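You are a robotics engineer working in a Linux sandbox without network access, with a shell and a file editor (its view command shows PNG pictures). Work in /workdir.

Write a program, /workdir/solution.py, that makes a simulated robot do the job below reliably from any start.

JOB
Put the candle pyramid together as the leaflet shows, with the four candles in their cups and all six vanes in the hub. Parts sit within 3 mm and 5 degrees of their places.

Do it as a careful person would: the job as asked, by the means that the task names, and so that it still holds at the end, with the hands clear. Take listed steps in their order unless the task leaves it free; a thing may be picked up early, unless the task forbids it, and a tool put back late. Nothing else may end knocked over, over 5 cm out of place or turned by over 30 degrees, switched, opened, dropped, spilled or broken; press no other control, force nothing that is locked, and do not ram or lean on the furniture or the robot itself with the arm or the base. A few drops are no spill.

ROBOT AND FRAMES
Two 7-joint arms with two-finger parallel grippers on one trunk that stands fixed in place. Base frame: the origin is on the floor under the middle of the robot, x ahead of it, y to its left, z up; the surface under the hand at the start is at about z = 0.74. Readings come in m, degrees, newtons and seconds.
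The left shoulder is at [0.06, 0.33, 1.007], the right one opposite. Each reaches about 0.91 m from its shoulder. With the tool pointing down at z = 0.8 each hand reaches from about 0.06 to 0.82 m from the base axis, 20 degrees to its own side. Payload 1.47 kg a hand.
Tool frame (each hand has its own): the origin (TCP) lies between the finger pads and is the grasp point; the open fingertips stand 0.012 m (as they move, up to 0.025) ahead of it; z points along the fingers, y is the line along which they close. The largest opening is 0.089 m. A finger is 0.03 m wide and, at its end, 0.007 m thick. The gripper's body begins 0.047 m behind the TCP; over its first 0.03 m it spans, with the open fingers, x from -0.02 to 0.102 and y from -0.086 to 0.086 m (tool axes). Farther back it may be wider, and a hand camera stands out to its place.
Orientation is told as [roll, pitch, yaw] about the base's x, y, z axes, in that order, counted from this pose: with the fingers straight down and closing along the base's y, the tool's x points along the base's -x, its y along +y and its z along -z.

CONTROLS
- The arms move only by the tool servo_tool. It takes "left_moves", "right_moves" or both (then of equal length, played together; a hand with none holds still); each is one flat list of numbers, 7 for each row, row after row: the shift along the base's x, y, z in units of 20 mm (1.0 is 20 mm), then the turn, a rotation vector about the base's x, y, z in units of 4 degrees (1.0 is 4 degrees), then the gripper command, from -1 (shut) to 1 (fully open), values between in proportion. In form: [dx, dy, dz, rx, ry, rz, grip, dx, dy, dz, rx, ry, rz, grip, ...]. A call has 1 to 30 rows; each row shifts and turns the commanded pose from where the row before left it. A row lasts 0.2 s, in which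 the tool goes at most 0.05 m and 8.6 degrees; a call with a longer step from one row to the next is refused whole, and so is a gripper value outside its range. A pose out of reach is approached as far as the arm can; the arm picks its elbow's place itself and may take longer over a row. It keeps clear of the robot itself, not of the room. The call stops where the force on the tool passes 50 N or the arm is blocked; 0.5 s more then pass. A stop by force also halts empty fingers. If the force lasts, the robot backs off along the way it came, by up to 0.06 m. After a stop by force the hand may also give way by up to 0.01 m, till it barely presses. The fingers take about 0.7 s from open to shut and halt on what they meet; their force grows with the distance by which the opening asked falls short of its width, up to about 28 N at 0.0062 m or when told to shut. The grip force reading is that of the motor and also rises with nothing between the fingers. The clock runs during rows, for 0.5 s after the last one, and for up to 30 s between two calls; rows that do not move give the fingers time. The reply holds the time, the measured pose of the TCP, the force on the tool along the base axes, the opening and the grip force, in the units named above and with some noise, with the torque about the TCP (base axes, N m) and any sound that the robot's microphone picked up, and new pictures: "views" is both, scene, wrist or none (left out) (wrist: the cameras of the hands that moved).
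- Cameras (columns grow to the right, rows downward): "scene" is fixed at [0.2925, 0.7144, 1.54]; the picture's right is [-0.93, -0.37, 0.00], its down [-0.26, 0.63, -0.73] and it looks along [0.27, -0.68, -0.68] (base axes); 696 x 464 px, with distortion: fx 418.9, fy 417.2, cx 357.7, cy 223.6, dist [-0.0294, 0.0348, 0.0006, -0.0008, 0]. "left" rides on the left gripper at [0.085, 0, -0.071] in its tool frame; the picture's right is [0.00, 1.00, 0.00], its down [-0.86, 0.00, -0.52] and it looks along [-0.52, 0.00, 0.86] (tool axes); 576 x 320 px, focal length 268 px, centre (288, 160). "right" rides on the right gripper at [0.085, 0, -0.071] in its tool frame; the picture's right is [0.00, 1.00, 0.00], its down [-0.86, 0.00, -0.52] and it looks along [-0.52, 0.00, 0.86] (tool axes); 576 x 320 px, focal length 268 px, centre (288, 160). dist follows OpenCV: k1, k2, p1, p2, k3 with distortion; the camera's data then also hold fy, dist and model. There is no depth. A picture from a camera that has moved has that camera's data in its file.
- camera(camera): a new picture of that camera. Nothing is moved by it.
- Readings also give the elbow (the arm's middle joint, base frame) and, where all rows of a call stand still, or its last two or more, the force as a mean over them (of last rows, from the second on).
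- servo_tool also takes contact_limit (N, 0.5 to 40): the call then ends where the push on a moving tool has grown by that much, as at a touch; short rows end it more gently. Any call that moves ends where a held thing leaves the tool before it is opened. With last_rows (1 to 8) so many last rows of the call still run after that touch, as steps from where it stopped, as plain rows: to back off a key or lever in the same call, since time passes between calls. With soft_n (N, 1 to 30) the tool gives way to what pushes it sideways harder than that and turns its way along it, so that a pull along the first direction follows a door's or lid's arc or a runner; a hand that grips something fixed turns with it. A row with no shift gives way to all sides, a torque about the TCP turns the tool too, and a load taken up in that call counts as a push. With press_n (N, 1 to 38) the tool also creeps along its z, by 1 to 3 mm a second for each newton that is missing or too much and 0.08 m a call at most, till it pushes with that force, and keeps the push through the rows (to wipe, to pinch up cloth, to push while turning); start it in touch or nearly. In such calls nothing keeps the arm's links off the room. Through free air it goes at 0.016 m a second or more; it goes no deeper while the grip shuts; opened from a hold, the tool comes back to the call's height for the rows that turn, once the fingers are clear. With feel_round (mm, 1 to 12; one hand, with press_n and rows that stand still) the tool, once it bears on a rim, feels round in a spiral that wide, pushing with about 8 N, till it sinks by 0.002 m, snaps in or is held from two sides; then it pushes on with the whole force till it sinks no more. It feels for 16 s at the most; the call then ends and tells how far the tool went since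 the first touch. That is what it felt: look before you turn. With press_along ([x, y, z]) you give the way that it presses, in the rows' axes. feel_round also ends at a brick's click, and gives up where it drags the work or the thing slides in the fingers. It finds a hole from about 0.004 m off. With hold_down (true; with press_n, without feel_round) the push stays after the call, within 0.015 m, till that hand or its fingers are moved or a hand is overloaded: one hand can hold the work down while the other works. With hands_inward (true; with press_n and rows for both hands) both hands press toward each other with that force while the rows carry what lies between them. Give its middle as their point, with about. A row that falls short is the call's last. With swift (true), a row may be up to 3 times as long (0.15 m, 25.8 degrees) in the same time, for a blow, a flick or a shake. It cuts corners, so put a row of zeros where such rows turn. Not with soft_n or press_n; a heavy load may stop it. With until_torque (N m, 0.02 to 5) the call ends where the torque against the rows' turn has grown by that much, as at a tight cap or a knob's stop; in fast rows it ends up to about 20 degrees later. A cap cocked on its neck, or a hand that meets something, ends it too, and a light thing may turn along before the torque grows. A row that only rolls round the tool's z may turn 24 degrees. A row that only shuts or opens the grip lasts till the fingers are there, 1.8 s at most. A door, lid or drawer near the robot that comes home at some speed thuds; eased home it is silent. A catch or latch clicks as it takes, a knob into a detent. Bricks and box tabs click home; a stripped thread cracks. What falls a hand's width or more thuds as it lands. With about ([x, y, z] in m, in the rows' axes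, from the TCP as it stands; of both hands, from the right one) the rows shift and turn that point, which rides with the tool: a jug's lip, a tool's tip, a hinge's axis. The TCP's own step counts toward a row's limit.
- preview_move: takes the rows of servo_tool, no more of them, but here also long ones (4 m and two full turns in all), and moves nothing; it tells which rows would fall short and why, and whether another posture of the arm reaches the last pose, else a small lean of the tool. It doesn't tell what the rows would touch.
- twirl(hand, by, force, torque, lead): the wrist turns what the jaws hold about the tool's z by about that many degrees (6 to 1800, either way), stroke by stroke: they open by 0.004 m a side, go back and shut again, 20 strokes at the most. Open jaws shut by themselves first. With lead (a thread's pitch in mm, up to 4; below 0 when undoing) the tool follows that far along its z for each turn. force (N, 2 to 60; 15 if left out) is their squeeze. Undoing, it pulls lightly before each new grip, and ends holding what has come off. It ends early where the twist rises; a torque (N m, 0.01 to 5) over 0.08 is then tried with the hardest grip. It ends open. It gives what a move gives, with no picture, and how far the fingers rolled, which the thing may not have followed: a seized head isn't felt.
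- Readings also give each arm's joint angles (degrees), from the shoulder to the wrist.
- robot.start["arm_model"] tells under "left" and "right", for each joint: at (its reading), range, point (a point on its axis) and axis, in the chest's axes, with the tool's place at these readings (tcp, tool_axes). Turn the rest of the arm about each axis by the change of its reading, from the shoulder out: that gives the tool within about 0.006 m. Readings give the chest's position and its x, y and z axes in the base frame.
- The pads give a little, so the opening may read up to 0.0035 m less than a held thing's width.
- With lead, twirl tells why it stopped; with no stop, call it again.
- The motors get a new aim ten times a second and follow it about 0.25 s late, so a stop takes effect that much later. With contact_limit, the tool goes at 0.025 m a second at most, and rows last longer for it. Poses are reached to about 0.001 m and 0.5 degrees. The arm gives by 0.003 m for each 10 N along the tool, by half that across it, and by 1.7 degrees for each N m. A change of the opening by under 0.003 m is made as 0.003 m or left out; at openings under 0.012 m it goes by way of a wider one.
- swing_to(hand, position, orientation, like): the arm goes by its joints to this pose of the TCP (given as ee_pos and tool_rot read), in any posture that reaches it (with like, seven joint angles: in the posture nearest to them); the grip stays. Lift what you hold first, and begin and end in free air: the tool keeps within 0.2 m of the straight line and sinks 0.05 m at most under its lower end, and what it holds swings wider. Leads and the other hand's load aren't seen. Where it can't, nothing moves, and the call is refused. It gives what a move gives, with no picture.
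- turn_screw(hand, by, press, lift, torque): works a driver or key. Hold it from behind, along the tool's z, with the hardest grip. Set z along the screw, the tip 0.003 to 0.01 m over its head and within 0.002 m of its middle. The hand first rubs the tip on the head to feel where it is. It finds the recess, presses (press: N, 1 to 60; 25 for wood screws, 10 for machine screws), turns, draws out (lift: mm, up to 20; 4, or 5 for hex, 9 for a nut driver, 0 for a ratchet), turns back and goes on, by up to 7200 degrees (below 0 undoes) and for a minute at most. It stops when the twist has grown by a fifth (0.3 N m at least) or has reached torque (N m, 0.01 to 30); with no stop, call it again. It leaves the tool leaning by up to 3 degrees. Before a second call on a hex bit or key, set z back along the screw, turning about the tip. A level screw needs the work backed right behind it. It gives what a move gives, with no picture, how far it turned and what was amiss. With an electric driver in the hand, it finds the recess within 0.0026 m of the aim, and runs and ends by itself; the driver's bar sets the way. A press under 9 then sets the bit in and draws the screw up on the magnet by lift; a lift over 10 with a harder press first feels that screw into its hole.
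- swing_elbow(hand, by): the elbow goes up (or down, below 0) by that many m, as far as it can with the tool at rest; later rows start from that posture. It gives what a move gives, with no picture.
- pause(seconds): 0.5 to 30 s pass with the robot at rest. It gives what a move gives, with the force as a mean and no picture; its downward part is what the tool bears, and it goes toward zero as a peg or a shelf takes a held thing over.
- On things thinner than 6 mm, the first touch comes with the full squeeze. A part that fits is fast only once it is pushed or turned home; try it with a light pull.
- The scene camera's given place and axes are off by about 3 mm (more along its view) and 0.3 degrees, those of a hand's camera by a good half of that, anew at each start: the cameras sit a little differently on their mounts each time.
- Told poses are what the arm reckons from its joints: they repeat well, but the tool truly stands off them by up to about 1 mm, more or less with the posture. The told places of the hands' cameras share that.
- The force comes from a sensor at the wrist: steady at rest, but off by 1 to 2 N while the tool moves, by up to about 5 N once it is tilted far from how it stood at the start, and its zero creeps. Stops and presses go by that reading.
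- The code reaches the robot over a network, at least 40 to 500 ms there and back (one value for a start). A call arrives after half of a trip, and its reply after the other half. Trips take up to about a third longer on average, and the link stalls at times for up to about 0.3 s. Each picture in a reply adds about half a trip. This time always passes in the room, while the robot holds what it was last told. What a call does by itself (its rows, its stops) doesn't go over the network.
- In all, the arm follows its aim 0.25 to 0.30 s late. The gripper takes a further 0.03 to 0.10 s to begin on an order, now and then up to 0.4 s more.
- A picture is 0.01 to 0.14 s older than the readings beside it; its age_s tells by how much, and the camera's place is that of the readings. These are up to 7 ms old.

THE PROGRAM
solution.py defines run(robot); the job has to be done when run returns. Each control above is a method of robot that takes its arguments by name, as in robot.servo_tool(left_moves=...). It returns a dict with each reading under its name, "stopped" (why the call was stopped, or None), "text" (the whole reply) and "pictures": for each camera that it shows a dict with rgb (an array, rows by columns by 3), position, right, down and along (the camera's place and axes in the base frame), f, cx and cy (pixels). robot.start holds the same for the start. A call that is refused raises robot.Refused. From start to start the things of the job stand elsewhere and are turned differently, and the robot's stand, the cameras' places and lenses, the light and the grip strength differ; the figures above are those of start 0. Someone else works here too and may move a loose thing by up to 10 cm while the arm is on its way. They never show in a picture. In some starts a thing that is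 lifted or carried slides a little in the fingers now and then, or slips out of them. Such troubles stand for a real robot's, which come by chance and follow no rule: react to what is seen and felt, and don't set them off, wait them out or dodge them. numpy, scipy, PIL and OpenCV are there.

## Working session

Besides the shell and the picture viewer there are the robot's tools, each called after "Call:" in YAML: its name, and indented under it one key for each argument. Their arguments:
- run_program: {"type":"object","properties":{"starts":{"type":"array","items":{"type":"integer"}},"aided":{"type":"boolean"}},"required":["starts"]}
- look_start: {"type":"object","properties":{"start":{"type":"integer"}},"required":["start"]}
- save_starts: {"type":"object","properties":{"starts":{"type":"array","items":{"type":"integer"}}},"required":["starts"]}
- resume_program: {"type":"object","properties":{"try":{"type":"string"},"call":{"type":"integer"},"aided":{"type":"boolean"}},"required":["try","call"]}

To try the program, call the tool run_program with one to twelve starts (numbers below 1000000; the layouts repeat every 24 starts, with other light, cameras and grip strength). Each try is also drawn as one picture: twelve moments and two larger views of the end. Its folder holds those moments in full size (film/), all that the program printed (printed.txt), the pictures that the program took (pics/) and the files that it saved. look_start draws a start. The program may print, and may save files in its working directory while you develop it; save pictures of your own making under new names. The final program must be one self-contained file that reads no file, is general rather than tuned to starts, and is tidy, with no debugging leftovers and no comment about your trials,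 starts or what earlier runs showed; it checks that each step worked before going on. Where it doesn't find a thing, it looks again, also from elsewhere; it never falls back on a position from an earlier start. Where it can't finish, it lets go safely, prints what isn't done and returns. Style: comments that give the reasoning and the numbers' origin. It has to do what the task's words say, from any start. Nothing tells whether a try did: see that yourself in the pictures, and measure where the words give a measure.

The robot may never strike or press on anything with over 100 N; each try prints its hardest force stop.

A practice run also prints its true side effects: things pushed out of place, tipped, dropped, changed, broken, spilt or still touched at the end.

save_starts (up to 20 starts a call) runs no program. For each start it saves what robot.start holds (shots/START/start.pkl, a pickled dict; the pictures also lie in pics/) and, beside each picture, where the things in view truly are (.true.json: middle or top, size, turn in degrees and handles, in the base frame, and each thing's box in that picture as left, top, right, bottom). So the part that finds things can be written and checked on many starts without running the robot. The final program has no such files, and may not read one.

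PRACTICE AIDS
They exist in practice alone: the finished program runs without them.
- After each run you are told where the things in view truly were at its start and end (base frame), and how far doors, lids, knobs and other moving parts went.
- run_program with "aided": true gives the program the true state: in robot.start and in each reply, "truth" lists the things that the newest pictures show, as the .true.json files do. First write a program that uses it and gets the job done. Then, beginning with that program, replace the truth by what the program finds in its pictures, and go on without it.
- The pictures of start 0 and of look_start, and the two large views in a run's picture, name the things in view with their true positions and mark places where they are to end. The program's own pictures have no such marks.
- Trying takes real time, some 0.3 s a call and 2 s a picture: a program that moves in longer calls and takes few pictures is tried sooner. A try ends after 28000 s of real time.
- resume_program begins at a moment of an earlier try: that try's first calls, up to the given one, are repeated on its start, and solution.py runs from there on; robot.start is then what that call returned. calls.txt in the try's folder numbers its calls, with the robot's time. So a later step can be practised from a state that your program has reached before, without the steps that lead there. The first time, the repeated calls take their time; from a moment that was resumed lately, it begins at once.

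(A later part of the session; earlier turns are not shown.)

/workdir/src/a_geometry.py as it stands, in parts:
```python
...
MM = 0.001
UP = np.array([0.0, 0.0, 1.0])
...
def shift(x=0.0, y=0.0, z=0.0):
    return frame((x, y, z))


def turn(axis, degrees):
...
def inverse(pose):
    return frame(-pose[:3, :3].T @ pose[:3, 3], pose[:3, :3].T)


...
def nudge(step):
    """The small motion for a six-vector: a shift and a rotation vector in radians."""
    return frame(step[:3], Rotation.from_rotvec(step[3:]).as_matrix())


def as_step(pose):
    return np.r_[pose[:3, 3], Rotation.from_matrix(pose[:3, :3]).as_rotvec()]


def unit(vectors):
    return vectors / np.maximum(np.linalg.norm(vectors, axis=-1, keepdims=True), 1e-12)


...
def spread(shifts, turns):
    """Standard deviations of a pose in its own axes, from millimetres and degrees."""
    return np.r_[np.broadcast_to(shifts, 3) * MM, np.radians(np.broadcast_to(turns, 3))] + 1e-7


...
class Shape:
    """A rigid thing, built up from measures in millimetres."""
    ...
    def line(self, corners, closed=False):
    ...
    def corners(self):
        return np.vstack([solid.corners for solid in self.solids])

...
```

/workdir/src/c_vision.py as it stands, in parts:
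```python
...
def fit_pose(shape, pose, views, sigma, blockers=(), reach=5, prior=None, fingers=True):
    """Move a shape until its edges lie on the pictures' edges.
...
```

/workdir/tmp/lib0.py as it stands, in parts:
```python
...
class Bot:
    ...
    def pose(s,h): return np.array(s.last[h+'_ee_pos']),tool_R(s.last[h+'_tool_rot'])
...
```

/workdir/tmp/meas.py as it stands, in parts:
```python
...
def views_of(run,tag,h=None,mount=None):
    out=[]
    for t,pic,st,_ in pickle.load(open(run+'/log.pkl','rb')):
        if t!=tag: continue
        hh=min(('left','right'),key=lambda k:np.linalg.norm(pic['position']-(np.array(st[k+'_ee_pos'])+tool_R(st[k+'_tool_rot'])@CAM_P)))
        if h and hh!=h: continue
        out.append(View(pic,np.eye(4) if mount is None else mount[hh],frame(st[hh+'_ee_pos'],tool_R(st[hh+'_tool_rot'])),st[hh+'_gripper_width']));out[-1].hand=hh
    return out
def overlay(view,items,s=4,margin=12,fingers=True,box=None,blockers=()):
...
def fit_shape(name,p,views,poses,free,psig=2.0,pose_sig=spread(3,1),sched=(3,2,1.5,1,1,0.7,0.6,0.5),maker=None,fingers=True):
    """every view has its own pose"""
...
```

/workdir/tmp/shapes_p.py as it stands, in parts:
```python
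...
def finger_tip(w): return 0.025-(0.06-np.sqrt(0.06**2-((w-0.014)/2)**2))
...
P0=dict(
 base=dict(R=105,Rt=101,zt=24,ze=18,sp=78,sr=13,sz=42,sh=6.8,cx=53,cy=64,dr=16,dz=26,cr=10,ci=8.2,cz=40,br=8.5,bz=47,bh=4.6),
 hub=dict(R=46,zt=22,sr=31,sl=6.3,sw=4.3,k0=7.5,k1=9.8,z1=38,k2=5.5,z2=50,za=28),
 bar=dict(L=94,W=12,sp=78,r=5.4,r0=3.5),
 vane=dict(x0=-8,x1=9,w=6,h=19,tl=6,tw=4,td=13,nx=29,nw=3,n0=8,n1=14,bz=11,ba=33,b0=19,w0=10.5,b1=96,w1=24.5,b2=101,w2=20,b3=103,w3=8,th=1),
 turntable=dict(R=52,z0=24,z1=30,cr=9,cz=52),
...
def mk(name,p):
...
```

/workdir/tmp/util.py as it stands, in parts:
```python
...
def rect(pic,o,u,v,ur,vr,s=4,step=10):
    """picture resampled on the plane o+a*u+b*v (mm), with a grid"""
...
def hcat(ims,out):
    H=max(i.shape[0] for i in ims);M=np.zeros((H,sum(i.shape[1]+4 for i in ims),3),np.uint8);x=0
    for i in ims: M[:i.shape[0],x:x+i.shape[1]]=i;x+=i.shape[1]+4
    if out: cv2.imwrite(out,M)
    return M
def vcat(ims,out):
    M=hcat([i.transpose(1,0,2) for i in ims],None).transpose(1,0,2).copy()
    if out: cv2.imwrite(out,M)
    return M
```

Call:
run_program:
  starts: [3,4,19]
  aided: true

```text
start 3: the program ran to its end; ended at 134 s after 72 calls; force stops 0; side effects: none; picture: runs/008_start3/film.png
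truly, at the start (base frame, m): pyramid base middle [0.448, -0.117, 0.764], turned 41.0 degrees; turntable middle [0.84, -0.173, 0.848], turned -115.0 degrees; wooden fir tree middle [0.482, -0.476, 0.777], turned 76.0 degrees; pillar middle [0.695, -0.382, 0.825], turned -111.0 degrees; pillar middle [0.677, -0.429, 0.825], turned -111.0 degrees; bridge bar middle [0.46, 0.18, 0.747], turned -75.0 degrees; candle middle [0.54, -0.34, 0.781], turned -100.0 degrees; candle middle [0.585, -0.347, 0.781], turned -100.0 degrees; candle middle [0.532, -0.385, 0.781], turned -100.0 degrees; candle middle [0.577, -0.393, 0.781], turned -100.0 degrees; vane hub middle [0.571, 0.207, 0.765], turned -74.0 degrees; vane middle [0.669, 0.409, 0.753], turned 22.0 degrees; vane middle [0.718, 0.317, 0.763], turned -2.0 degrees; vane middle [0.717, 0.265, 0.763], turned -2.0 degrees; vane middle [0.715, 0.213, 0.763], turned -2.0 degrees; vane middle [0.437, 0.344, 0.753], turned 180.0 degrees
truly, at the end (base frame, m): pyramid base middle [0.448, -0.117, 0.764], turned 41.0 degrees; turntable middle [0.84, -0.173, 0.848], turned -115.0 degrees; wooden fir tree middle [0.482, -0.476, 0.777], turned 76.0 degrees; pillar middle [0.695, -0.382, 0.825], turned -111.0 degrees; pillar middle [0.677, -0.429, 0.825], turned -111.0 degrees; bridge bar middle [0.46, 0.18, 0.747], turned -75.0 degrees; candle middle [0.54, -0.34, 0.781], turned -100.0 degrees; candle middle [0.585, -0.347, 0.781], turned -100.0 degrees; candle middle [0.532, -0.385, 0.781], turned -100.0 degrees; candle middle [0.577, -0.393, 0.781], turned -100.0 degrees; vane middle [0.669, 0.409, 0.753], turned 22.0 degrees; vane middle [0.718, 0.317, 0.763], turned -2.0 degrees; vane middle [0.717, 0.265, 0.763],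 turned -2.0 degrees; vane middle [0.715, 0.213, 0.763], turned -2.0 degrees; vane middle [0.437, 0.344, 0.753], turned 180.0 degrees
 0.4] [-0.1 -0.1 -0. ] [30.0, 22.0, 21.5, 105.8, -14.6, 42.5, 19.1]
left [ 0.4798 -0.1054  0.8899] err [0.8 0.8 0.1] [-0.4  0.1 -0.1] [37.0, 30.2, 11.1, 89.3, -6.1, 60.9, 69.5]
left [ 0.4539 -0.0837  0.8899] err [-0.6 -0.9 -0.6] [0.1 0.1 0.2] [45.2, 23.6, 1.5, 98.9, -0.7, 57.7, 127.1]
left [ 0.5037 -0.0967  0.8802] err [0.2 0.4 1.3] [ 0.   0.2 -0.2] [29.4, 38.9, 15.3, 77.0, 1.2, 71.0, 61.3]
left [ 0.418 -0.117  1.08 ] err [0.4 1.1 0. ] [-0.2 -0.4  0.2] [36.9, 20.6, 19.2, 72.9, -6.9, 87.2, 55.6]
left [0.3  0.5  1.12] err [ 0.3 -1.7 -0.3] [0.1 0.  0.1] [10.6, -41.7, -27.7, 121.9, -18.3, 96.0, -12.7]
right [ 0.4  -0.45  1.05] err [-0.8 -0.5  0.3] [-0.   0.1  0.1] [-8.4, -23.5, -9.1, 125.8, -3.7, 77.5, -16.1]
right [ 0.45 -0.45  0.93] err [ 0.1 -0.5  0.3] [ 0.1  0.1 -0.3] [-16.4, -9.0, -0.7, 133.0, -0.2, 56.1, 53.3]
right [ 0.45 -0.45  0.93] err [ 0.6  1.  -0.9] [-0.  -0.2  0.3] [-18.4, -9.3, 8.3, 134.4, -16.6, 55.6, 99.1]
grip 0.0888 0.0888 0.1 [-0.3, 0.0, 0.2]
grip 0.06 0.06 0.0 [-0.5, -0.1, 0.1]
grip 0.04 0.0399 0.1 [-0.3, 0.0, 0.2]
grip 0.02 0.0201 0.2 [-0.3, -0.1, 0.0]
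grip 0.006 0.006 0.1 [-0.3, -0.1, 0.0]
grip 0.0888 0.0885 0.1 [-0.2, 0.0, 0.1]
right [ 0.4  -0.3   1.08] err [-0.4 -1.1  1. ] [-0.1  0.   0. ] [6.3, -26.7, -1.1, 123.6, -0.6, 83.0, 5.5]
right [ 0.418 -0.117  1.06 ] err [0.1 1.1 0.6] [0.2 0.1 0. ] [19.9, -12.2, 9.7, 114.2, 2.3, 77.9, -11.1]
right [ 0.4739 -0.0953  0.8899] err [ 0.5 -1.4 -0. ] [-0.1 -0.2 -0.1] [19.4, 6.4, 10.3, 122.8, -1.7, 50.7, -9.2]
right [ 0.4798 -0.1286  0.8899] err [-0.2  0.3 -0.3] [ 0.1 -0.  -0.2] [19.7, 4.7, 6.0, 125.0, -0.5, 50.3, 46.3]
right [ 0.4539 -0.1503  0.8899] err [-0.4  1.  -0.3] [-0.1 -0.   0.2] [19.9, -1.1, 4.8, 131.8, 0.0, 49.4, 104.5]
right [ 0.5037 -0.1373  0.8802] err [ 0.3 -0.3  0.7] [-0.1  0.   0.3] [14.5, 15.0, 6.1, 111.5, 6.8, 62.9, 36.7]
right [ 0.4533 -0.1126  0.8942] err [-0.7 -0.2 -1.2] [-0.2  0.4 -0.2] [17.0, -5.2, 11.2, 139.3, 6.0, 34.6, -16.2]
right [ 0.4421 -0.0837  0.8899] err [-0.1  0.1  1. ] [0.3 0.2 0.2] [20.1, 2.7, 12.7, 127.2, -0.3, 50.2, -67.2]
right [ 0.4162 -0.1054  0.8899] err [-0.8 -0.1 -0. ] [ 0.2 -0.2  0. ] [19.9, -3.6, 12.3, 134.6, 1.1, 48.8, -128.5]
right [ 0.4377 -0.0587  0.8802] err [0.7 0.6 0.4] [-0.2 -0.2 -0.4] [25.6, 10.0, 15.2, 119.3, -15.4, 58.3, -49.9]
right [ 0.418 -0.117  1.08 ] err [-0.8 -0.2 -0.4] [ 0.1 -0.4  0.1] [18.2, -12.9, 11.1, 111.9, 2.4, 80.4, 28.6]
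right [ 0.3  -0.5   1.12] err [-0.5 -0.2  0. ] [0.1 0.1 0.2] [6.5, -40.2, -25.9, 121.7, -16.4, 95.4, -15.6]

start 4: the program ran to its end; ended at 139 s after 72 calls; force stops 0; side effects: none; picture: runs/008_start4/film.png
truly, at the start (base frame, m): pyramid base middle [0.417, -0.061, 0.764], turned 11.0 degrees; turntable middle [0.803, -0.25, 0.838], turned -5.0 degrees; wooden fir tree middle [0.537, -0.401, 0.777], turned 175.0 degrees; pillar middle [0.693, -0.402, 0.825], turned -117.0 degrees; pillar middle [0.671, -0.446, 0.825], turned -117.0 degrees; bridge bar middle [0.412, 0.208, 0.747], turned -84.0 degrees; candle middle [0.4, -0.351, 0.781], turned -52.0 degrees; candle middle [0.436, -0.323, 0.781], turned -52.0 degrees; candle middle [0.428, -0.387, 0.781], turned -52.0 degrees; candle middle [0.465, -0.359, 0.781], turned -52.0 degrees; vane hub middle [0.508, 0.163, 0.765], turned -110.0 degrees; vane middle [0.723, 0.375, 0.763], turned 0.0 degrees; vane middle [0.688, 0.473, 0.753], turned -23.0 degrees; vane middle [0.504, 0.302, 0.753], turned 52.0 degrees; vane middle [0.723, 0.219, 0.763], turned 0.0 degrees; vane middle [0.723, 0.167, 0.763], turned 0.0 degrees
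truly, at the end (base frame, m): pyramid base middle [0.417, -0.061, 0.764], turned 11.0 degrees; turntable middle [0.803, -0.25, 0.838], turned -5.0 degrees; wooden fir tree middle [0.537, -0.401, 0.777], turned 175.0 degrees; pillar middle [0.693, -0.402, 0.825], turned -117.0 degrees; pillar middle [0.671, -0.446, 0.825], turned -117.0 degrees; bridge bar middle [0.412, 0.208, 0.747], turned -84.0 degrees; candle middle [0.4, -0.351, 0.781], turned -52.0 degrees; candle middle [0.436, -0.323, 0.781], turned -52.0 degrees; candle middle [0.428, -0.387, 0.781], turned -52.0 degrees; candle middle [0.465, -0.359, 0.781], turned -52.0 degrees; vane hub middle [0.508, 0.163, 0.765], turned -110.0 degrees; vane middle [0.723, 0.375, 0.763], turned 0.0 degrees; vane middle [0.688, 0.473, 0.753], turned -23.0 degrees; vane middle [0.504, 0.302, 0.753], turned 52.0 degrees; vane middle [0.723, 0.219, 0.763], turned 0.0 degrees; vane middle [0.723, 0.167, 0.763], turned 0.0 degrees
1 -0.1  0.4] [25.9, 10.6, 22.7, 121.2, -9.6, 37.3, 15.2]
left [ 0.4488 -0.0494  0.8899] err [-0.8 -0.7 -0.2] [ 0.   0.  -0.2] [31.3, 18.8, 14.5, 106.5, -5.7, 55.4, 68.1]
left [ 0.4229 -0.0277  0.8899] err [ 0.1  1.4 -0.1] [ 0.   0.  -0.1] [37.2, 12.3, 7.7, 115.2, -2.1, 52.6, 125.8]
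left [ 0.4727 -0.0407  0.8802] err [-0.3 -0.8 -0.8] [-0.3  0.1  0.1] [25.1, 26.5, 15.5, 96.9, 4.2, 63.7, 57.4]
left [ 0.387 -0.061  1.08 ] err [-0.1  1.  -0.4] [0.1 0.  0.1] [30.7, 6.5, 20.9, 91.1, -2.4, 82.9, 51.9]
left [0.3  0.5  1.12] err [ 0.9 -1.8  1.2] [ 0.1 -0.1  0. ] [10.6, -41.5, -27.6, 121.5, -18.1, 96.2, -12.9]
right [ 0.4  -0.45  1.05] err [0.7 0.1 0.2] [-0.1  0.2  0.1] [-8.1, -23.1, -9.2, 125.5, -3.8, 77.6, -15.9]
right [ 0.45 -0.45  0.93] err [-0.4  0.4 -0.5] [-0.   0.1 -0.2] [-16.2, -9.2, -0.8, 133.4, -0.2, 55.9, 53.2]
right [ 0.45 -0.45  0.93] err [ 0.2 -0.7  0.9] [-0.  -0.1  0. ] [-18.4, -9.4, 8.1, 134.2, -16.6, 56.0, 99.0]
grip 0.0888 0.0887 0.0 [0.2, -0.4, 0.2]
grip 0.06 0.06 0.2 [0.2, -0.4, 0.2]
grip 0.04 0.0401 0.1 [0.3, -0.4, 0.2]
grip 0.02 0.0199 0.0 [0.3, -0.3, 0.3]
grip 0.006 0.0061 0.0 [0.1, -0.2, 0.4]
grip 0.0888 0.0887 0.0 [0.3, -0.5, 0.2]
right [ 0.4  -0.3   1.08] err [-0.7 -0.4 -0.7] [0.2 0.  0.1] [6.5, -26.7, -1.2, 124.0, -0.3, 82.8, 5.3]
right [ 0.387 -0.061  1.06 ] err [-0.2  0.2 -0.8] [ 0.   0.1 -0. ] [22.3, -11.3, 15.4, 113.3, 3.1, 77.6, -3.2]
right [ 0.4429 -0.0393  0.8899] err [0.9 0.1 1.2] [ 0.1  0.1 -0.1] [21.8, 7.6, 15.8, 121.3, -2.5, 51.4, -1.0]
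right [ 0.4488 -0.0726  0.8899] err [-0.8 -0.3 -0.8] [-0.3  0.1 -0.1] [22.7, 4.9, 11.1, 124.7, -1.4, 50.7, 54.7]
right [ 0.4229 -0.0943  0.8899] err [-0.3 -0.1 -0. ] [-0.1 -0.  -0.1] [23.0, -1.2, 10.0, 131.9, 0.2, 49.4, 113.0]
right [ 0.4727 -0.0813  0.8802] err [0.5 0.5 0.1] [ 0.2 -0.1  0.1] [17.4, 14.1, 10.6, 113.5, 7.3, 60.8, 43.8]
right [ 0.4223 -0.0566  0.8942] err [-0.8  0.2 -0.2] [-0.2 -0.3  0.2] [20.8, -4.9, 16.2, 139.0, 3.2, 33.6, -5.7]
right [ 0.4111 -0.0277  0.8899] err [ 0.3 -1.  -0. ] [ 0.   0.3 -0.2] [23.2, 4.5, 17.6, 125.3, -1.5, 50.6, -58.1]
right [ 0.3852 -0.0494  0.8899] err [ 0.7 -0.1 -1. ] [ 0.1 -0.1  0. ] [22.1, -1.7, 18.6, 132.6, 0.7, 49.0, -119.8]
right [ 0.4067 -0.0027  0.8802] err [0.4 0.9 0.8] [-0.1  0.1 -0.1] [29.6, 13.3, 19.0, 115.0, -15.6, 61.1, -42.9]
right [ 0.387 -0.061  1.08 ] err [-0.3  0.  -0.2] [-0.3  0.  -0.2] [23.3, -11.0, 14.6, 109.7, 2.5, 81.2, 37.4]
right [ 0.3  -0.5   1.12] err [0.7 0.9 0.7] [-0.1 -0.2  0.1] [10.4, -41.6, -27.7, 121.6, -18.1, 96.0, -13.1]

start 19: the program ran to its end; ended at 120 s after 72 calls; force stops 0; side effects: none; picture: runs/008_start19/film.png
truly, at the start (base frame, m): pyramid base middle [0.47, -0.042, 0.764], turned 4.0 degrees; turntable middle [0.889, -0.185, 0.838], turned 88.0 degrees; wooden fir tree middle [0.336, -0.255, 0.777], turned -79.0 degrees; pillar middle [0.697, -0.344, 0.825], turned -93.0 degrees; pillar middle [0.694, -0.394, 0.825], turned -93.0 degrees; bridge bar middle [0.486, 0.211, 0.747], turned -87.0 degrees; candle middle [0.52, -0.273, 0.781], turned -110.0 degrees; candle middle [0.563, -0.288, 0.781], turned -110.0 degrees; candle middle [0.504, -0.316, 0.781], turned -110.0 degrees; candle middle [0.547, -0.331, 0.781], turned -110.0 degrees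; vane hub middle [0.575, 0.164, 0.765], turned -76.0 degrees; vane middle [0.553, 0.462, 0.753], turned -166.0 degrees; vane middle [0.723, 0.373, 0.763], turned 0.0 degrees; vane middle [0.558, 0.3, 0.753], turned -94.0 degrees; vane middle [0.723, 0.269, 0.763], turned 0.0 degrees; vane middle [0.405, 0.211, 0.753], turned 86.0 degrees
truly, at the end (base frame, m): pyramid base middle [0.47, -0.042, 0.764], turned 4.0 degrees; turntable middle [0.889, -0.185, 0.838], turned 88.0 degrees; wooden fir tree middle [0.336, -0.255, 0.777], turned -79.0 degrees; pillar middle [0.697, -0.344, 0.825], turned -93.0 degrees; pillar middle [0.694, -0.394, 0.825], turned -93.0 degrees; bridge bar middle [0.486, 0.211, 0.747], turned -87.0 degrees; candle middle [0.52, -0.273, 0.781], turned -110.0 degrees; candle middle [0.504, -0.316, 0.781], turned -110.0 degrees; vane hub middle [0.575, 0.164, 0.765], turned -76.0 degrees; vane middle [0.553, 0.462, 0.753], turned -166.0 degrees; vane middle [0.723, 0.373, 0.763], turned 0.0 degrees; vane middle [0.558, 0.3, 0.753], turned -94.0 degrees; vane middle [0.723, 0.269, 0.763], turned 0.0 degrees; vane middle [0.405, 0.211, 0.753], turned 86.0 degrees; vane middle [0.7, -0.01, 0.753], turned -89.0 degrees
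 [ 0.3 -0.1 -0. ] [23.5, 14.9, 19.8, 115.3, -9.2, 39.0, 8.6]
left [ 0.5018 -0.0304  0.8899] err [ 0.3 -0.1 -1. ] [-0.2 -0.1  0.1] [30.4, 23.5, 10.1, 99.5, -4.7, 57.2, 62.4]
left [ 0.4759 -0.0087  0.8899] err [-0.7 -0.2 -0.1] [ 0.   0.  -0.2] [37.4, 17.0, 2.0, 108.4, -0.7, 54.6, 119.5]
left [ 0.5257 -0.0217  0.8802] err [ 0.6  0.8 -0.5] [ 0.1  0.  -0. ] [24.4, 32.6, 11.8, 86.6, 3.7, 68.5, 53.2]
left [ 0.44  -0.042  1.08 ] err [-0.6  0.1  0.6] [ 0.  -0.1  0.2] [30.0, 11.3, 16.6, 84.9, -3.3, 84.3, 46.9]
left [0.3  0.5  1.12] err [ 1.  -1.5 -0.2] [ 0.  -0.2  0.1] [8.6, -40.9, -26.8, 121.8, -17.2, 95.5, -13.9]
right [ 0.4  -0.45  1.05] err [0.4 0.3 0.5] [-0.1  0.2  0.1] [-8.3, -23.2, -9.0, 125.6, -3.8, 77.6, -15.9]
right [ 0.45 -0.45  0.93] err [-0.4 -0.1 -1.2] [ 0.   0.2 -0.3] [-16.5, -9.0, -0.6, 133.3, -0.2, 56.0, 53.3]
right [ 0.45 -0.45  0.93] err [-0.2 -0.1  0.2] [-0.3 -0.1 -0. ] [-18.6, -9.5, 8.4, 134.5, -16.9, 55.8, 99.4]
grip 0.0888 0.0888 0.1 [-0.1, 0.2, -0.1]
grip 0.06 0.0601 0.1 [-0.1, 0.2, -0.2]
grip 0.04 0.04 0.2 [0.0, 0.2, -0.2]
grip 0.02 0.02 0.0 [0.0, 0.3, -0.2]
grip 0.006 0.006 0.1 [-0.1, 0.2, -0.3]
grip 0.0888 0.0888 0.0 [-0.1, 0.2, -0.2]
right [ 0.4  -0.3   1.08] err [0.  0.  0.4] [ 0.2  0.1 -0.2] [6.1, -26.5, -0.9, 123.6, -0.3, 83.0, 5.5]
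right [ 0.44  -0.042  1.06 ] err [0.1 0.2 0.2] [-0.1 -0.2  0.2] [21.4, -0.6, 15.7, 102.3, -0.1, 78.2, -3.0]
right [ 0.4959 -0.0203  0.8899] err [ 0.5 -0.2 -0.9] [0.1 0.3 0.1] [21.7, 17.6, 14.9, 108.4, -5.1, 54.9, -1.3]
right [ 0.5018 -0.0536  0.8899] err [ 0.2 -0.6  0.6] [-0.2  0.2 -0.4] [25.8, 14.5, 6.7, 111.8, -2.2, 54.1, 54.0]
right [ 0.4759 -0.0753  0.8899] err [-0.3  1.5 -0.3] [-0.2 -0.   0.3] [30.4, 8.7, 1.3, 119.7, -0.5, 51.6, 111.8]
right [ 0.5257 -0.0623  0.8802] err [ 0.4 -0.9  0.6] [ 0.1  0.2 -0. ] [19.6, 24.1, 7.8, 98.8, 6.3, 65.8, 44.0]
right [ 0.4753 -0.0376  0.8942] err [-0.7  1.  -0.4] [-0.2 -0.   0.1] [19.2, 5.2, 16.0, 127.5, -1.0, 35.5, -4.3]
right [ 0.4641 -0.0087  0.8899] err [ 0.1 -0.1  0.2] [ 0.1  0.2 -0.1] [18.1, 14.6, 21.7, 112.9, -6.4, 53.8, -56.9]
right [ 0.4382 -0.0304  0.8899] err [-0.1  0.  -0.1] [ 0.  0. -0.] [10.8, 8.6, 28.4, 121.1, -5.2, 51.5, -117.8]
right [0.4597 0.0163 0.8802] err [-0.1  0.5  0.5] [ 0.1 -0.3  0.1] [27.1, 22.4, 20.3, 102.9, -19.3, 64.4, -43.9]
right [ 0.44  -0.042  1.08 ] err [ 0.4 -0.1 -0.7] [0.2 0.2 0.2] [24.3, -0.4, 12.6, 98.9, 0.4, 81.4, 36.7]
right [ 0.3  -0.5   1.12] err [-0.1 -0.3 -0.1] [ 0.2 -0.4 -0.2] [8.5, -41.2, -27.1, 121.9, -17.2, 95.4, -14.1]
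```

```bash
cd /workdir; cat > tmp/ba.py <<'E'
exec(open('tmp/meas.py').read())
from scipy.optimize import least_squares
F=pickle.load(open('tmp/fit1.pkl','rb'));base=mk('base',F['base'][0])
U=np.array([1e3,1e3,1e3,57.3,57.3,57.3]);MO={}
for run,(x,y,a) in {'runs/008_start3':(.448,-.117,41),'runs/008_start4':(.417,-.061,11),'runs/008_start19':(.47,-.042,4)}.items():
  MO[run]={}
  for h in ('left','right'):
    V=views_of(run,'base',h);B0=shift(x,y,.74)@turn('z',a)
    fits=[fit_pose(base,B0,[v],spread(4,.6),reach=12) for v in V]
    fits=[fit_pose(base,f.pose,[v],spread(4,1),reach=3) for v,f in zip(V,fits)]
    def res(p):
        D=nudge(p[:6]/U);B=B0@nudge(np.array([p[6],p[7],p[9],0,0,p[8]])/U)
        return np.r_[np.concatenate([as_step(inverse(B)@v.told@D@inverse(v.told)@f.pose)*U/[.3,.3,.3,.1,.1,.06] for v,f in zip(V,fits)]),p[9]/.05,p[3:6]/.3]
    r=least_squares(res,np.zeros(10),loss='soft_l1')
    print(run[-7:],h,r.x.round(2),'rms',(res(r.x)[:-4].reshape(-1,6).std(0)*[.3,.3,.3,.1,.1,.06]).round(2),'sup %.2f'%min(f.support for f in fits))
    MO[run][h]=nudge(r.x[:6]/U)
    print('      true in tool',(as_step(inverse(V[0].tool)@V[0].told@MO[run][h])*U).round(2))
pickle.dump(MO,open('tmp/mounts.pkl','wb'))
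E
python3 tmp/ba.py; python3 - <<'E'
exec(open('tmp/meas.py').read())
MO=pickle.load(open('tmp/mounts.pkl','rb'))
def fing(p,v):
    class D: pass
    d=D();d.__dict__.update(p);s=Shape(1.0);h=v.opening/MM/2;t=finger_tip(v.opening)/MM+d.t
    for g in (-1,1):
        s.line([(15,g*(h+d.o),t-13),(15,g*(h+d.o),t-3)]).line([(14,g*(h+3),t-d.c),(14,g*(h+6.5),t-d.c)])
        s.line([(11,g*(h+d.g),t-1),(-11,g*(h+d.g),t-1)]).line([(-d.xp,g*(h+d.g),t-4),(-d.xp,g*(h+d.g),t-26)])
        s.line([(d.xb,g*(h+d.ob),t-28),(d.xb,g*(h+d.ob),t-16)])
    return s
p=dict(t=0,o=7.5,c=1.5,g=0.3,xp=14,xb=12,ob=14)
ims=[]
for k in range(5):
  V=[views_of(run,'fingers',h,MO[run])[k] for run in MO for h in ('left','right')]
  q,poses=fit_shape('fingers',p,V,[v.tool for v in V],['t','o','c','g','ob']+(['xp'] if k<2 else []),pose_sig=spread(.3,.02),maker=fing,fingers=False,sched=(2,1.5,1,1,.7,.6,.5))
  if k==0:
      print(np.array([as_step(inverse(v.tool)@x)[:3]*1e3 for v,x in zip(V,poses)]).round(2).tolist())
  if k in(0,2,4): ims.append(overlay(V[1],[(fing(q,V[1]),V[1].tool)],3,fingers=False,box=(40,190,540,320) if k==0 else (165,170,415,320)))
vcat([ims[0],hcat(ims[1:],None)],'tmp/m1.png')
E
```

```text
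_start3 left [-0.53  1.47  0.22  0.11  0.44  0.15 -0.27  0.12  0.5  -0.  ] rms [0.14 0.14 0.26 0.04 0.07 0.03] sup 0.69
      true in tool [ 82.21   0.41 -71.03 -24.66 -24.07  87.64]
_start3 right [ 2.51 -1.35  1.27 -0.01 -0.02 -0.08 -0.05 -0.17  0.32  0.  ] rms [0.06 0.11 0.14 0.06 0.04 0.03] sup 0.79
      true in tool [ 85.14   1.61 -69.67 -24.16 -24.38  87.63]
_start4 left [-1.84  1.05  1.42  0.17 -0.01 -0.    0.01  0.46  0.34 -0.  ] rms [0.09 0.16 0.09 0.06 0.06 0.03] sup 0.76
      true in tool [ 81.49  -0.8  -69.52 -24.3  -24.28  87.6 ]
_start4 right [ 1.08  1.63  0.48  0.    0.08  0.21 -1.13  0.43  0.47 -0.  ] rms [0.15 0.1  0.13 0.08 0.06 0.02] sup 0.76
      true in tool [ 83.46  -0.11 -71.83 -24.49 -24.4   87.75]
start19 left [-1.74 -1.39 -0.43 -0.02  0.07 -0.03 -0.29  0.15 -0.31 -0.  ] rms [0.12 0.11 0.22 0.04 0.04 0.02] sup 0.71
      true in tool [ 8.526e+01 -6.000e-02 -7.041e+01 -2.434e+01 -2.432e+01  8.761e+01]
start19 right [ 2.54  1.04  2.3   0.12 -0.28  0.03  0.32  0.85 -0.58 -0.  ] rms [0.14 0.17 0.11 0.08 0.03 0.03] sup 0.73
      true in tool [ 83.06   1.51 -70.66 -24.14 -24.37  87.74]
fingers t=0.30(0.81) o=7.57(0.09) c=0.70(0.80) g=0.42(0.44) ob=14.01(0.10) xp=15.42(0.97) support [0.82 0.79 0.85 0.86 0.85 0.82]
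[[0.12, 0.22, -0.14], [-0.1, -0.19, -0.0], [0.09, -0.33, 0.03], [0.02, 0.42, -0.39], [0.15, 0.35, 0.23], [-0.27, 0.0, 0.28]]
fingers t=0.04(0.92) o=7.29(0.07) c=-0.09(0.91) g=-0.01(0.30) ob=13.59(0.08) xp=14.69(0.99) support [0.79 0.82 0.82 0.73 0.8  0.82]
fingers t=-0.68(0.19) o=7.23(0.05) c=-0.81(0.13) g=-0.10(0.03) ob=11.98(0.06) support [0.87 0.99 0.84 0.92 0.99 0.91]
fingers t=-0.94(0.26) o=7.10(0.04) c=-0.74(0.21) g=-0.02(0.02) ob=12.53(0.04) support [0.97 0.99 0.99 0.98 0.99 0.99]
fingers t=-1.87(0.57) o=6.98(0.03) c=-1.46(0.55) g=0.06(0.01) ob=12.90(0.03) support [0.96 0.99 0.97 0.94 0.92 0.9 ]
```

View /workdir/tmp/m1.png

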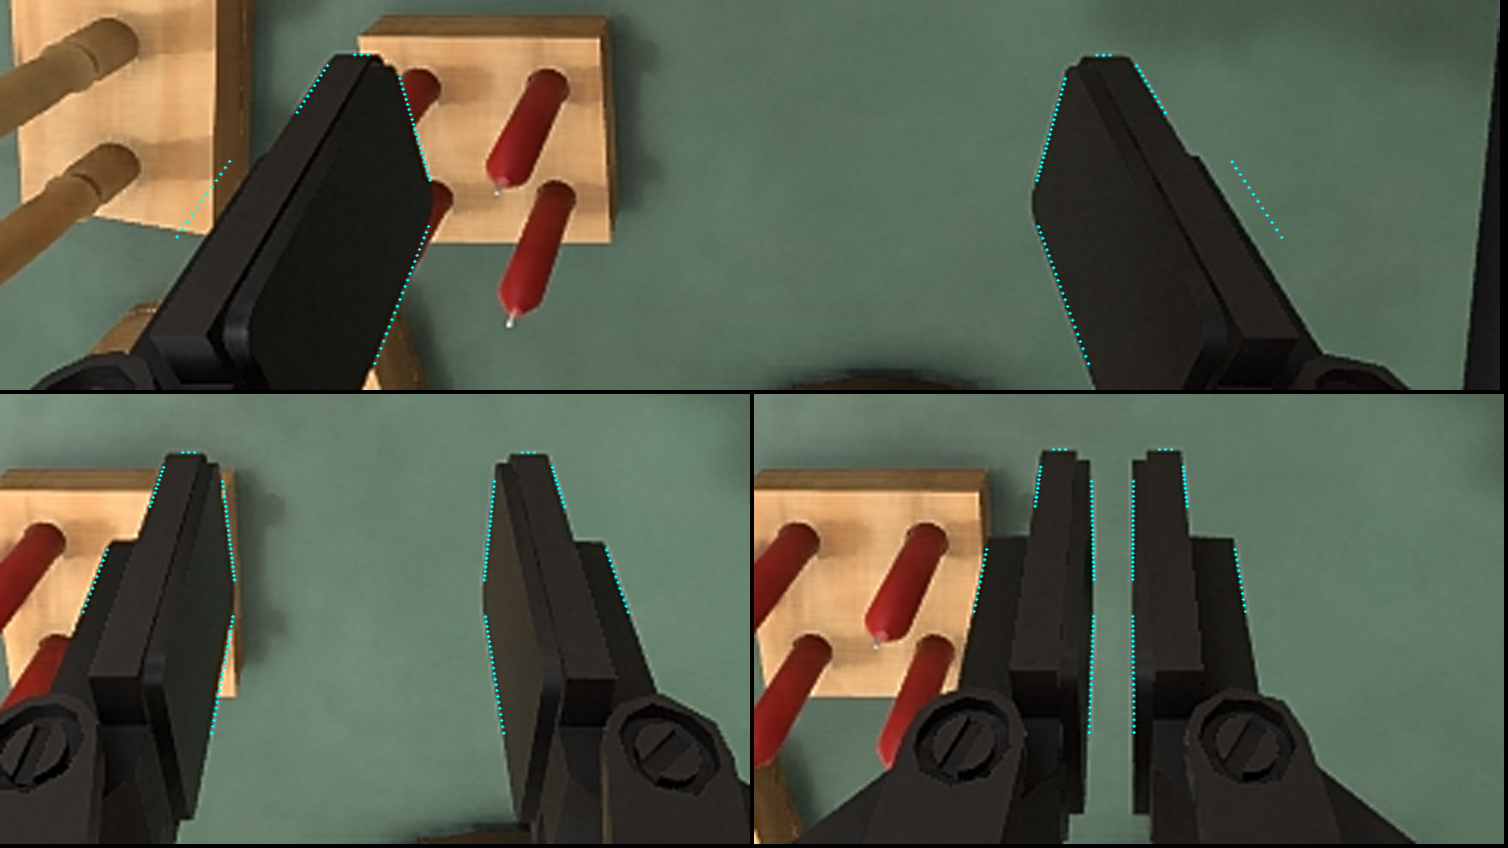

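```bash
cd /workdir; python3 - <<'E'
exec(open('tmp/meas.py').read())
from scipy.optimize import least_squares
F=pickle.load(open('tmp/fit1.pkl','rb'));U=np.array([1e3,1e3,1e3,57.3,57.3,57.3]);R='runs/007_start0'
M={}
for h,name,B0 in (('right','base',shift(.532,-.1,.74)@turn('z',-97)),('left','hub',shift(.567,.102,.74)@turn('z',-98))):
    V=views_of(R,name)
    def res(p):
        D=nudge(p[:6]/U);B=B0@nudge(np.array([p[6],p[7],0,0,0,p[8]])/U)
        return np.r_[np.concatenate([as_step(inverse(B)@v.told@D@inverse(v.told)@f)*U/[.3,.3,.3,.15,.15,.1] for v,f in zip(V,F[name][1])]),p[3:6]/.2]
    r=least_squares(res,np.zeros(9));M[h]=nudge(r.x[:6]/U);print(h,r.x.round(2))
pickle.dump(M,open('tmp/mount0.pkl','wb'))
V=views_of(R,'rack',None,M);p=dict(P0['vane']);s=mk('vane',p)
P=shift(.6755,.221,.7585)@turn('y',3)
f=fit_pose(s,P,V,spread(2,2),reach=6)
print(f.support,(as_step(f.pose)*U).round(1))
free=[k for k in p if k not in('w','tl','tw','td')]
p,poses=fit_shape('vane',p,V,[f.pose]*len(V),[k for k in free if k not in ('x0','h')],pose_sig=spread(.3,.3))
s=mk('vane',p)
V2=views_of(R,'vane',None,M);ims=[overlay(v,[(s,x)],3,6) for v,x in zip(V,poses)]
c=(s.corners.min(0)+s.corners.max(0))/2;print('size',np.ptp(s.corners,axis=0),c)
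allV=list(V);allP=list(poses)
for VV,(x,y,a) in ((V2[:5],(.561,.2,-171)),(V2[5:],(.488,.361,-148))):
    best=max((fit_pose(s,shift(x,y,.753)@turn('z',a)@turn('x',r)@shift(*-c),VV,spread(2,4),reach=8) for r in(-100,-80,80,100)),key=lambda f:f.support)
    print(best.support,Rotation.from_matrix(best.pose[:3,:3]).as_euler('xyz',degrees=True).round(1),best.pose[:3,3].round(4))
    allV+=VV;allP+=[best.pose]*5
p,poses=fit_shape('vane',p,allV,allP,[k for k in p if k not in('w',)],pose_sig=spread(.3,.3),sched=(2,1.5,1,1,1,.7,.7,.6,.5))
s=mk('vane',p);pickle.dump((p,poses),open('tmp/fitv.pkl','wb'))
ims=[overlay(v,[(s,x)],3,6) for v,x in zip(allV,poses)]
vcat([hcat([ims[k] for k in (1,3,5)],None),hcat([ims[k] for k in (6,8,9,10,13)],None)],'tmp/m1.png')
E
```

```text
right [ 1.23 -0.78  5.53  0.14  0.13  0.03 -0.48  0.16 -0.41]
left [ 0.81  0.3  -3.99 -0.08 -0.1  -0.08  0.3  -0.46  0.2 ]
0.5448710918426514 [675.  221.1 760.   -0.    3.4   0. ]
vane x1=8.62(0.06) nx=30.17(0.08) nw=2.76(0.03) n0=9.02(0.20) n1=16.75(0.13) bz=14.06(0.13) ba=27.47(0.18) b0=19.99(0.08) w0=9.04(0.03) b1=93.57(0.20) w1=23.34(0.05) b2=99.48(0.14) w2=19.72(0.17) b3=103.57(0.13) w3=4.33(0.29) th=0.00(0.02) support [0.92 0.86 0.94 0.84]
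size [0.11156938 0.04141286 0.03781922] [0.04778469 0.         0.00590961]
0.7988086342811584 [ -78.7   -6.3 -171.2] [0.6069 0.2125 0.746 ]
0.8009358644485474 [ -78.8   -6.4 -148.1] [0.5254 0.3907 0.7463]
vane x0=-7.93(0.03) x1=8.88(0.03) h=18.13(0.04) tl=6.12(0.02) tw=4.17(0.05) td=12.64(0.05) nx=30.10(0.04) nw=2.65(0.02) n0=8.33(0.04) n1=16.23(0.04) bz=13.07(0.04) ba=27.74(0.08) b0=20.06(0.04) w0=9.23(0.02) b1=94.12(0.11) w1=23.42(0.03) b2=99.93(0.07) w2=19.74(0.10) b3=103.97(0.07) w3=4.14(0.17) th=0.00(0.01) support [0.91 0.86 0.93 0.84 0.83 0.87 0.88 0.8  0.88 0.9  0.88 0.78 0.86 0.88]
```

View /workdir/tmp/m1.png

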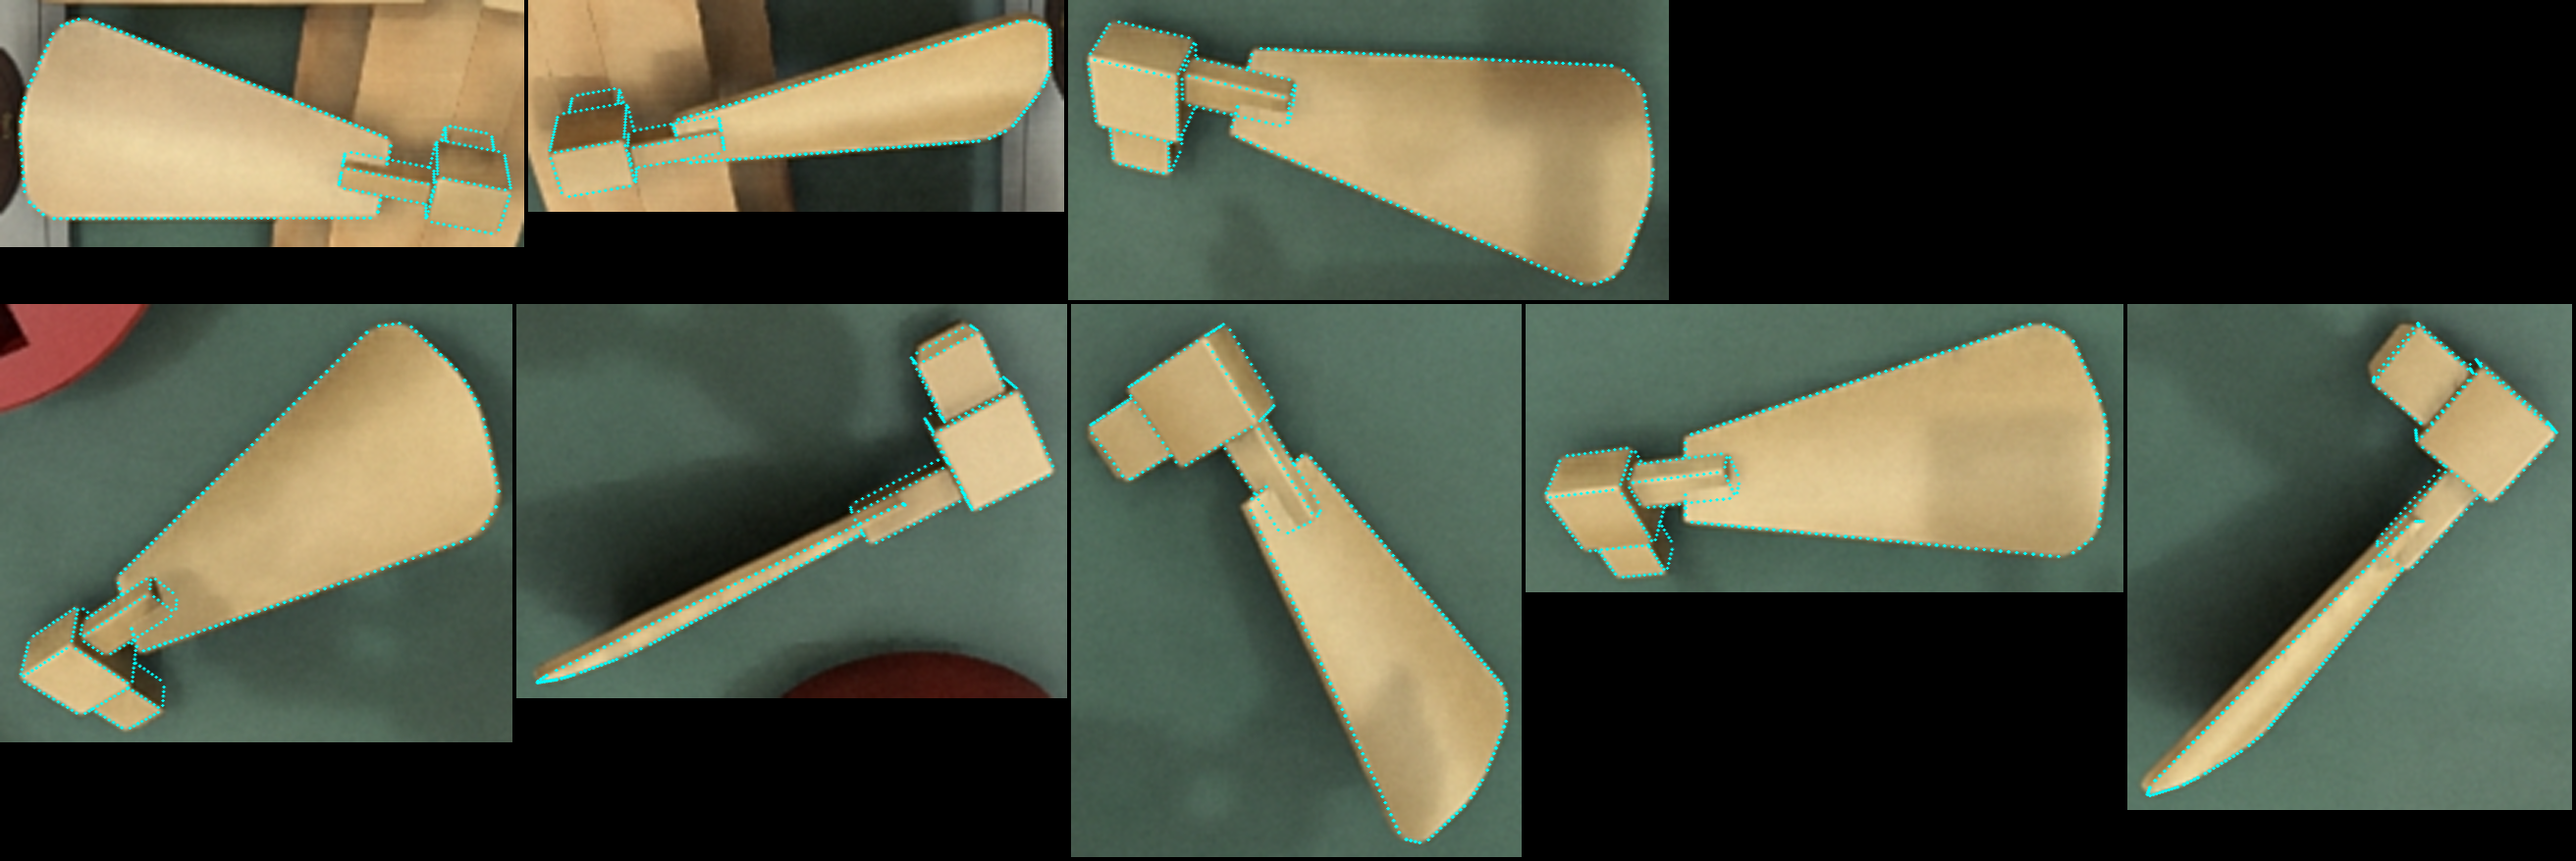

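```bash
cd /workdir; python3 - <<'E'
exec(open('tmp/meas.py').read())
R='runs/007_start0';M=pickle.load(open('tmp/mount0.pkl','rb'))
p,poses=pickle.load(open('tmp/fitv.pkl','rb'));V=views_of(R,'rack',None,M)+views_of(R,'vane',None,M)
p.update(th=1.0,n0=10,n1=16,nw=2.6,bz=12.7,tl=6,tw=4)
p,poses=fit_shape('vane',p,V,poses,[k for k in p if k not in('w','th','n0','tl','tw')],pose_sig=spread(.3,.3),sched=(1,.7,.6,.5,.5,.5,.5))
for k in (0,1,4,5,9,10): print(Rotation.from_matrix(poses[k][:3,:3]).as_euler('xyz',degrees=True).round(1),(poses[k][:3,3]*1e3).round(1))
def vert(v,c,ur,vr,s):
    pic=dict(position=v.eye,right=v.pose[:3,0],down=v.pose[:3,1],along=v.pose[:3,2],f=v.focal,cx=288,cy=160,rgb=v.rgb.astype(np.uint8))
    d=unit((np.array(c)-v.eye)*[1,1,0]);print('elev',np.degrees(np.arcsin(unit(v.eye-np.array(c)-[0,0,np.mean(vr)/1e3])[2])).round())
    return rect(pic,c,np.cross(d,UP),UP,ur,vr,s,5)
pv=views_of(R,'pillar',None,M)[0];cv=views_of(R,'candle',None,M);tv=views_of(R,'turntable',None,M)[0]
L=pickle.load(open('runs/006_start0/log.pkl','rb'))
def crop(k,x0,x1,y0,y1,s): return cv2.resize(cv2.rotate(L[k][1]['rgb'][:,:,::-1].copy(),cv2.ROTATE_180)[y0:y1,x0:x1],None,fx=s,fy=s,interpolation=cv2.INTER_CUBIC)
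hcat([vert(pv,(.725,-.403,.746),(-15,15),(105,168),11),vert(cv[2],(.517,-.399,.746),(-15,15),(35,78),11),vert(tv,(.677,-.291,.746),(-10,10),(190,225),11),crop(1,230,350,0,320,2.2),crop(6,230,350,0,320,2.2)],'tmp/m1.png')
E
```

```text
vane x0=-7.93(0.03) x1=8.90(0.03) h=18.03(0.04) td=12.81(0.05) nx=30.33(0.05) nw=2.62(0.03) n1=16.08(0.04) bz=12.08(0.04) ba=28.35(0.09) b0=20.19(0.04) w0=9.16(0.02) b1=94.20(0.12) w1=23.34(0.03) b2=99.98(0.08) w2=19.65(0.11) b3=103.94(0.07) w3=4.26(0.22) support [0.87 0.86 0.85 0.79 0.84 0.92 0.89 0.8  0.84 0.9  0.89 0.77 0.85 0.87]
[-0.6  3.4 -0. ] [674.6 221.1 760.1]
[1.1 3.4 0.2] [674.7 221.3 760.7]
[ -79.6   -6.7 -171.1] [606.8 211.6 745.3]
[ -79.9   -6.  -171.2] [607.3 211.6 745.9]
[ -79.9   -6.  -148. ] [526.1 389.9 746.5]
[ -79.8   -6.  -147.9] [525.7 390.3 746. ]
elev 21.0
elev 33.0
elev 17.0
```

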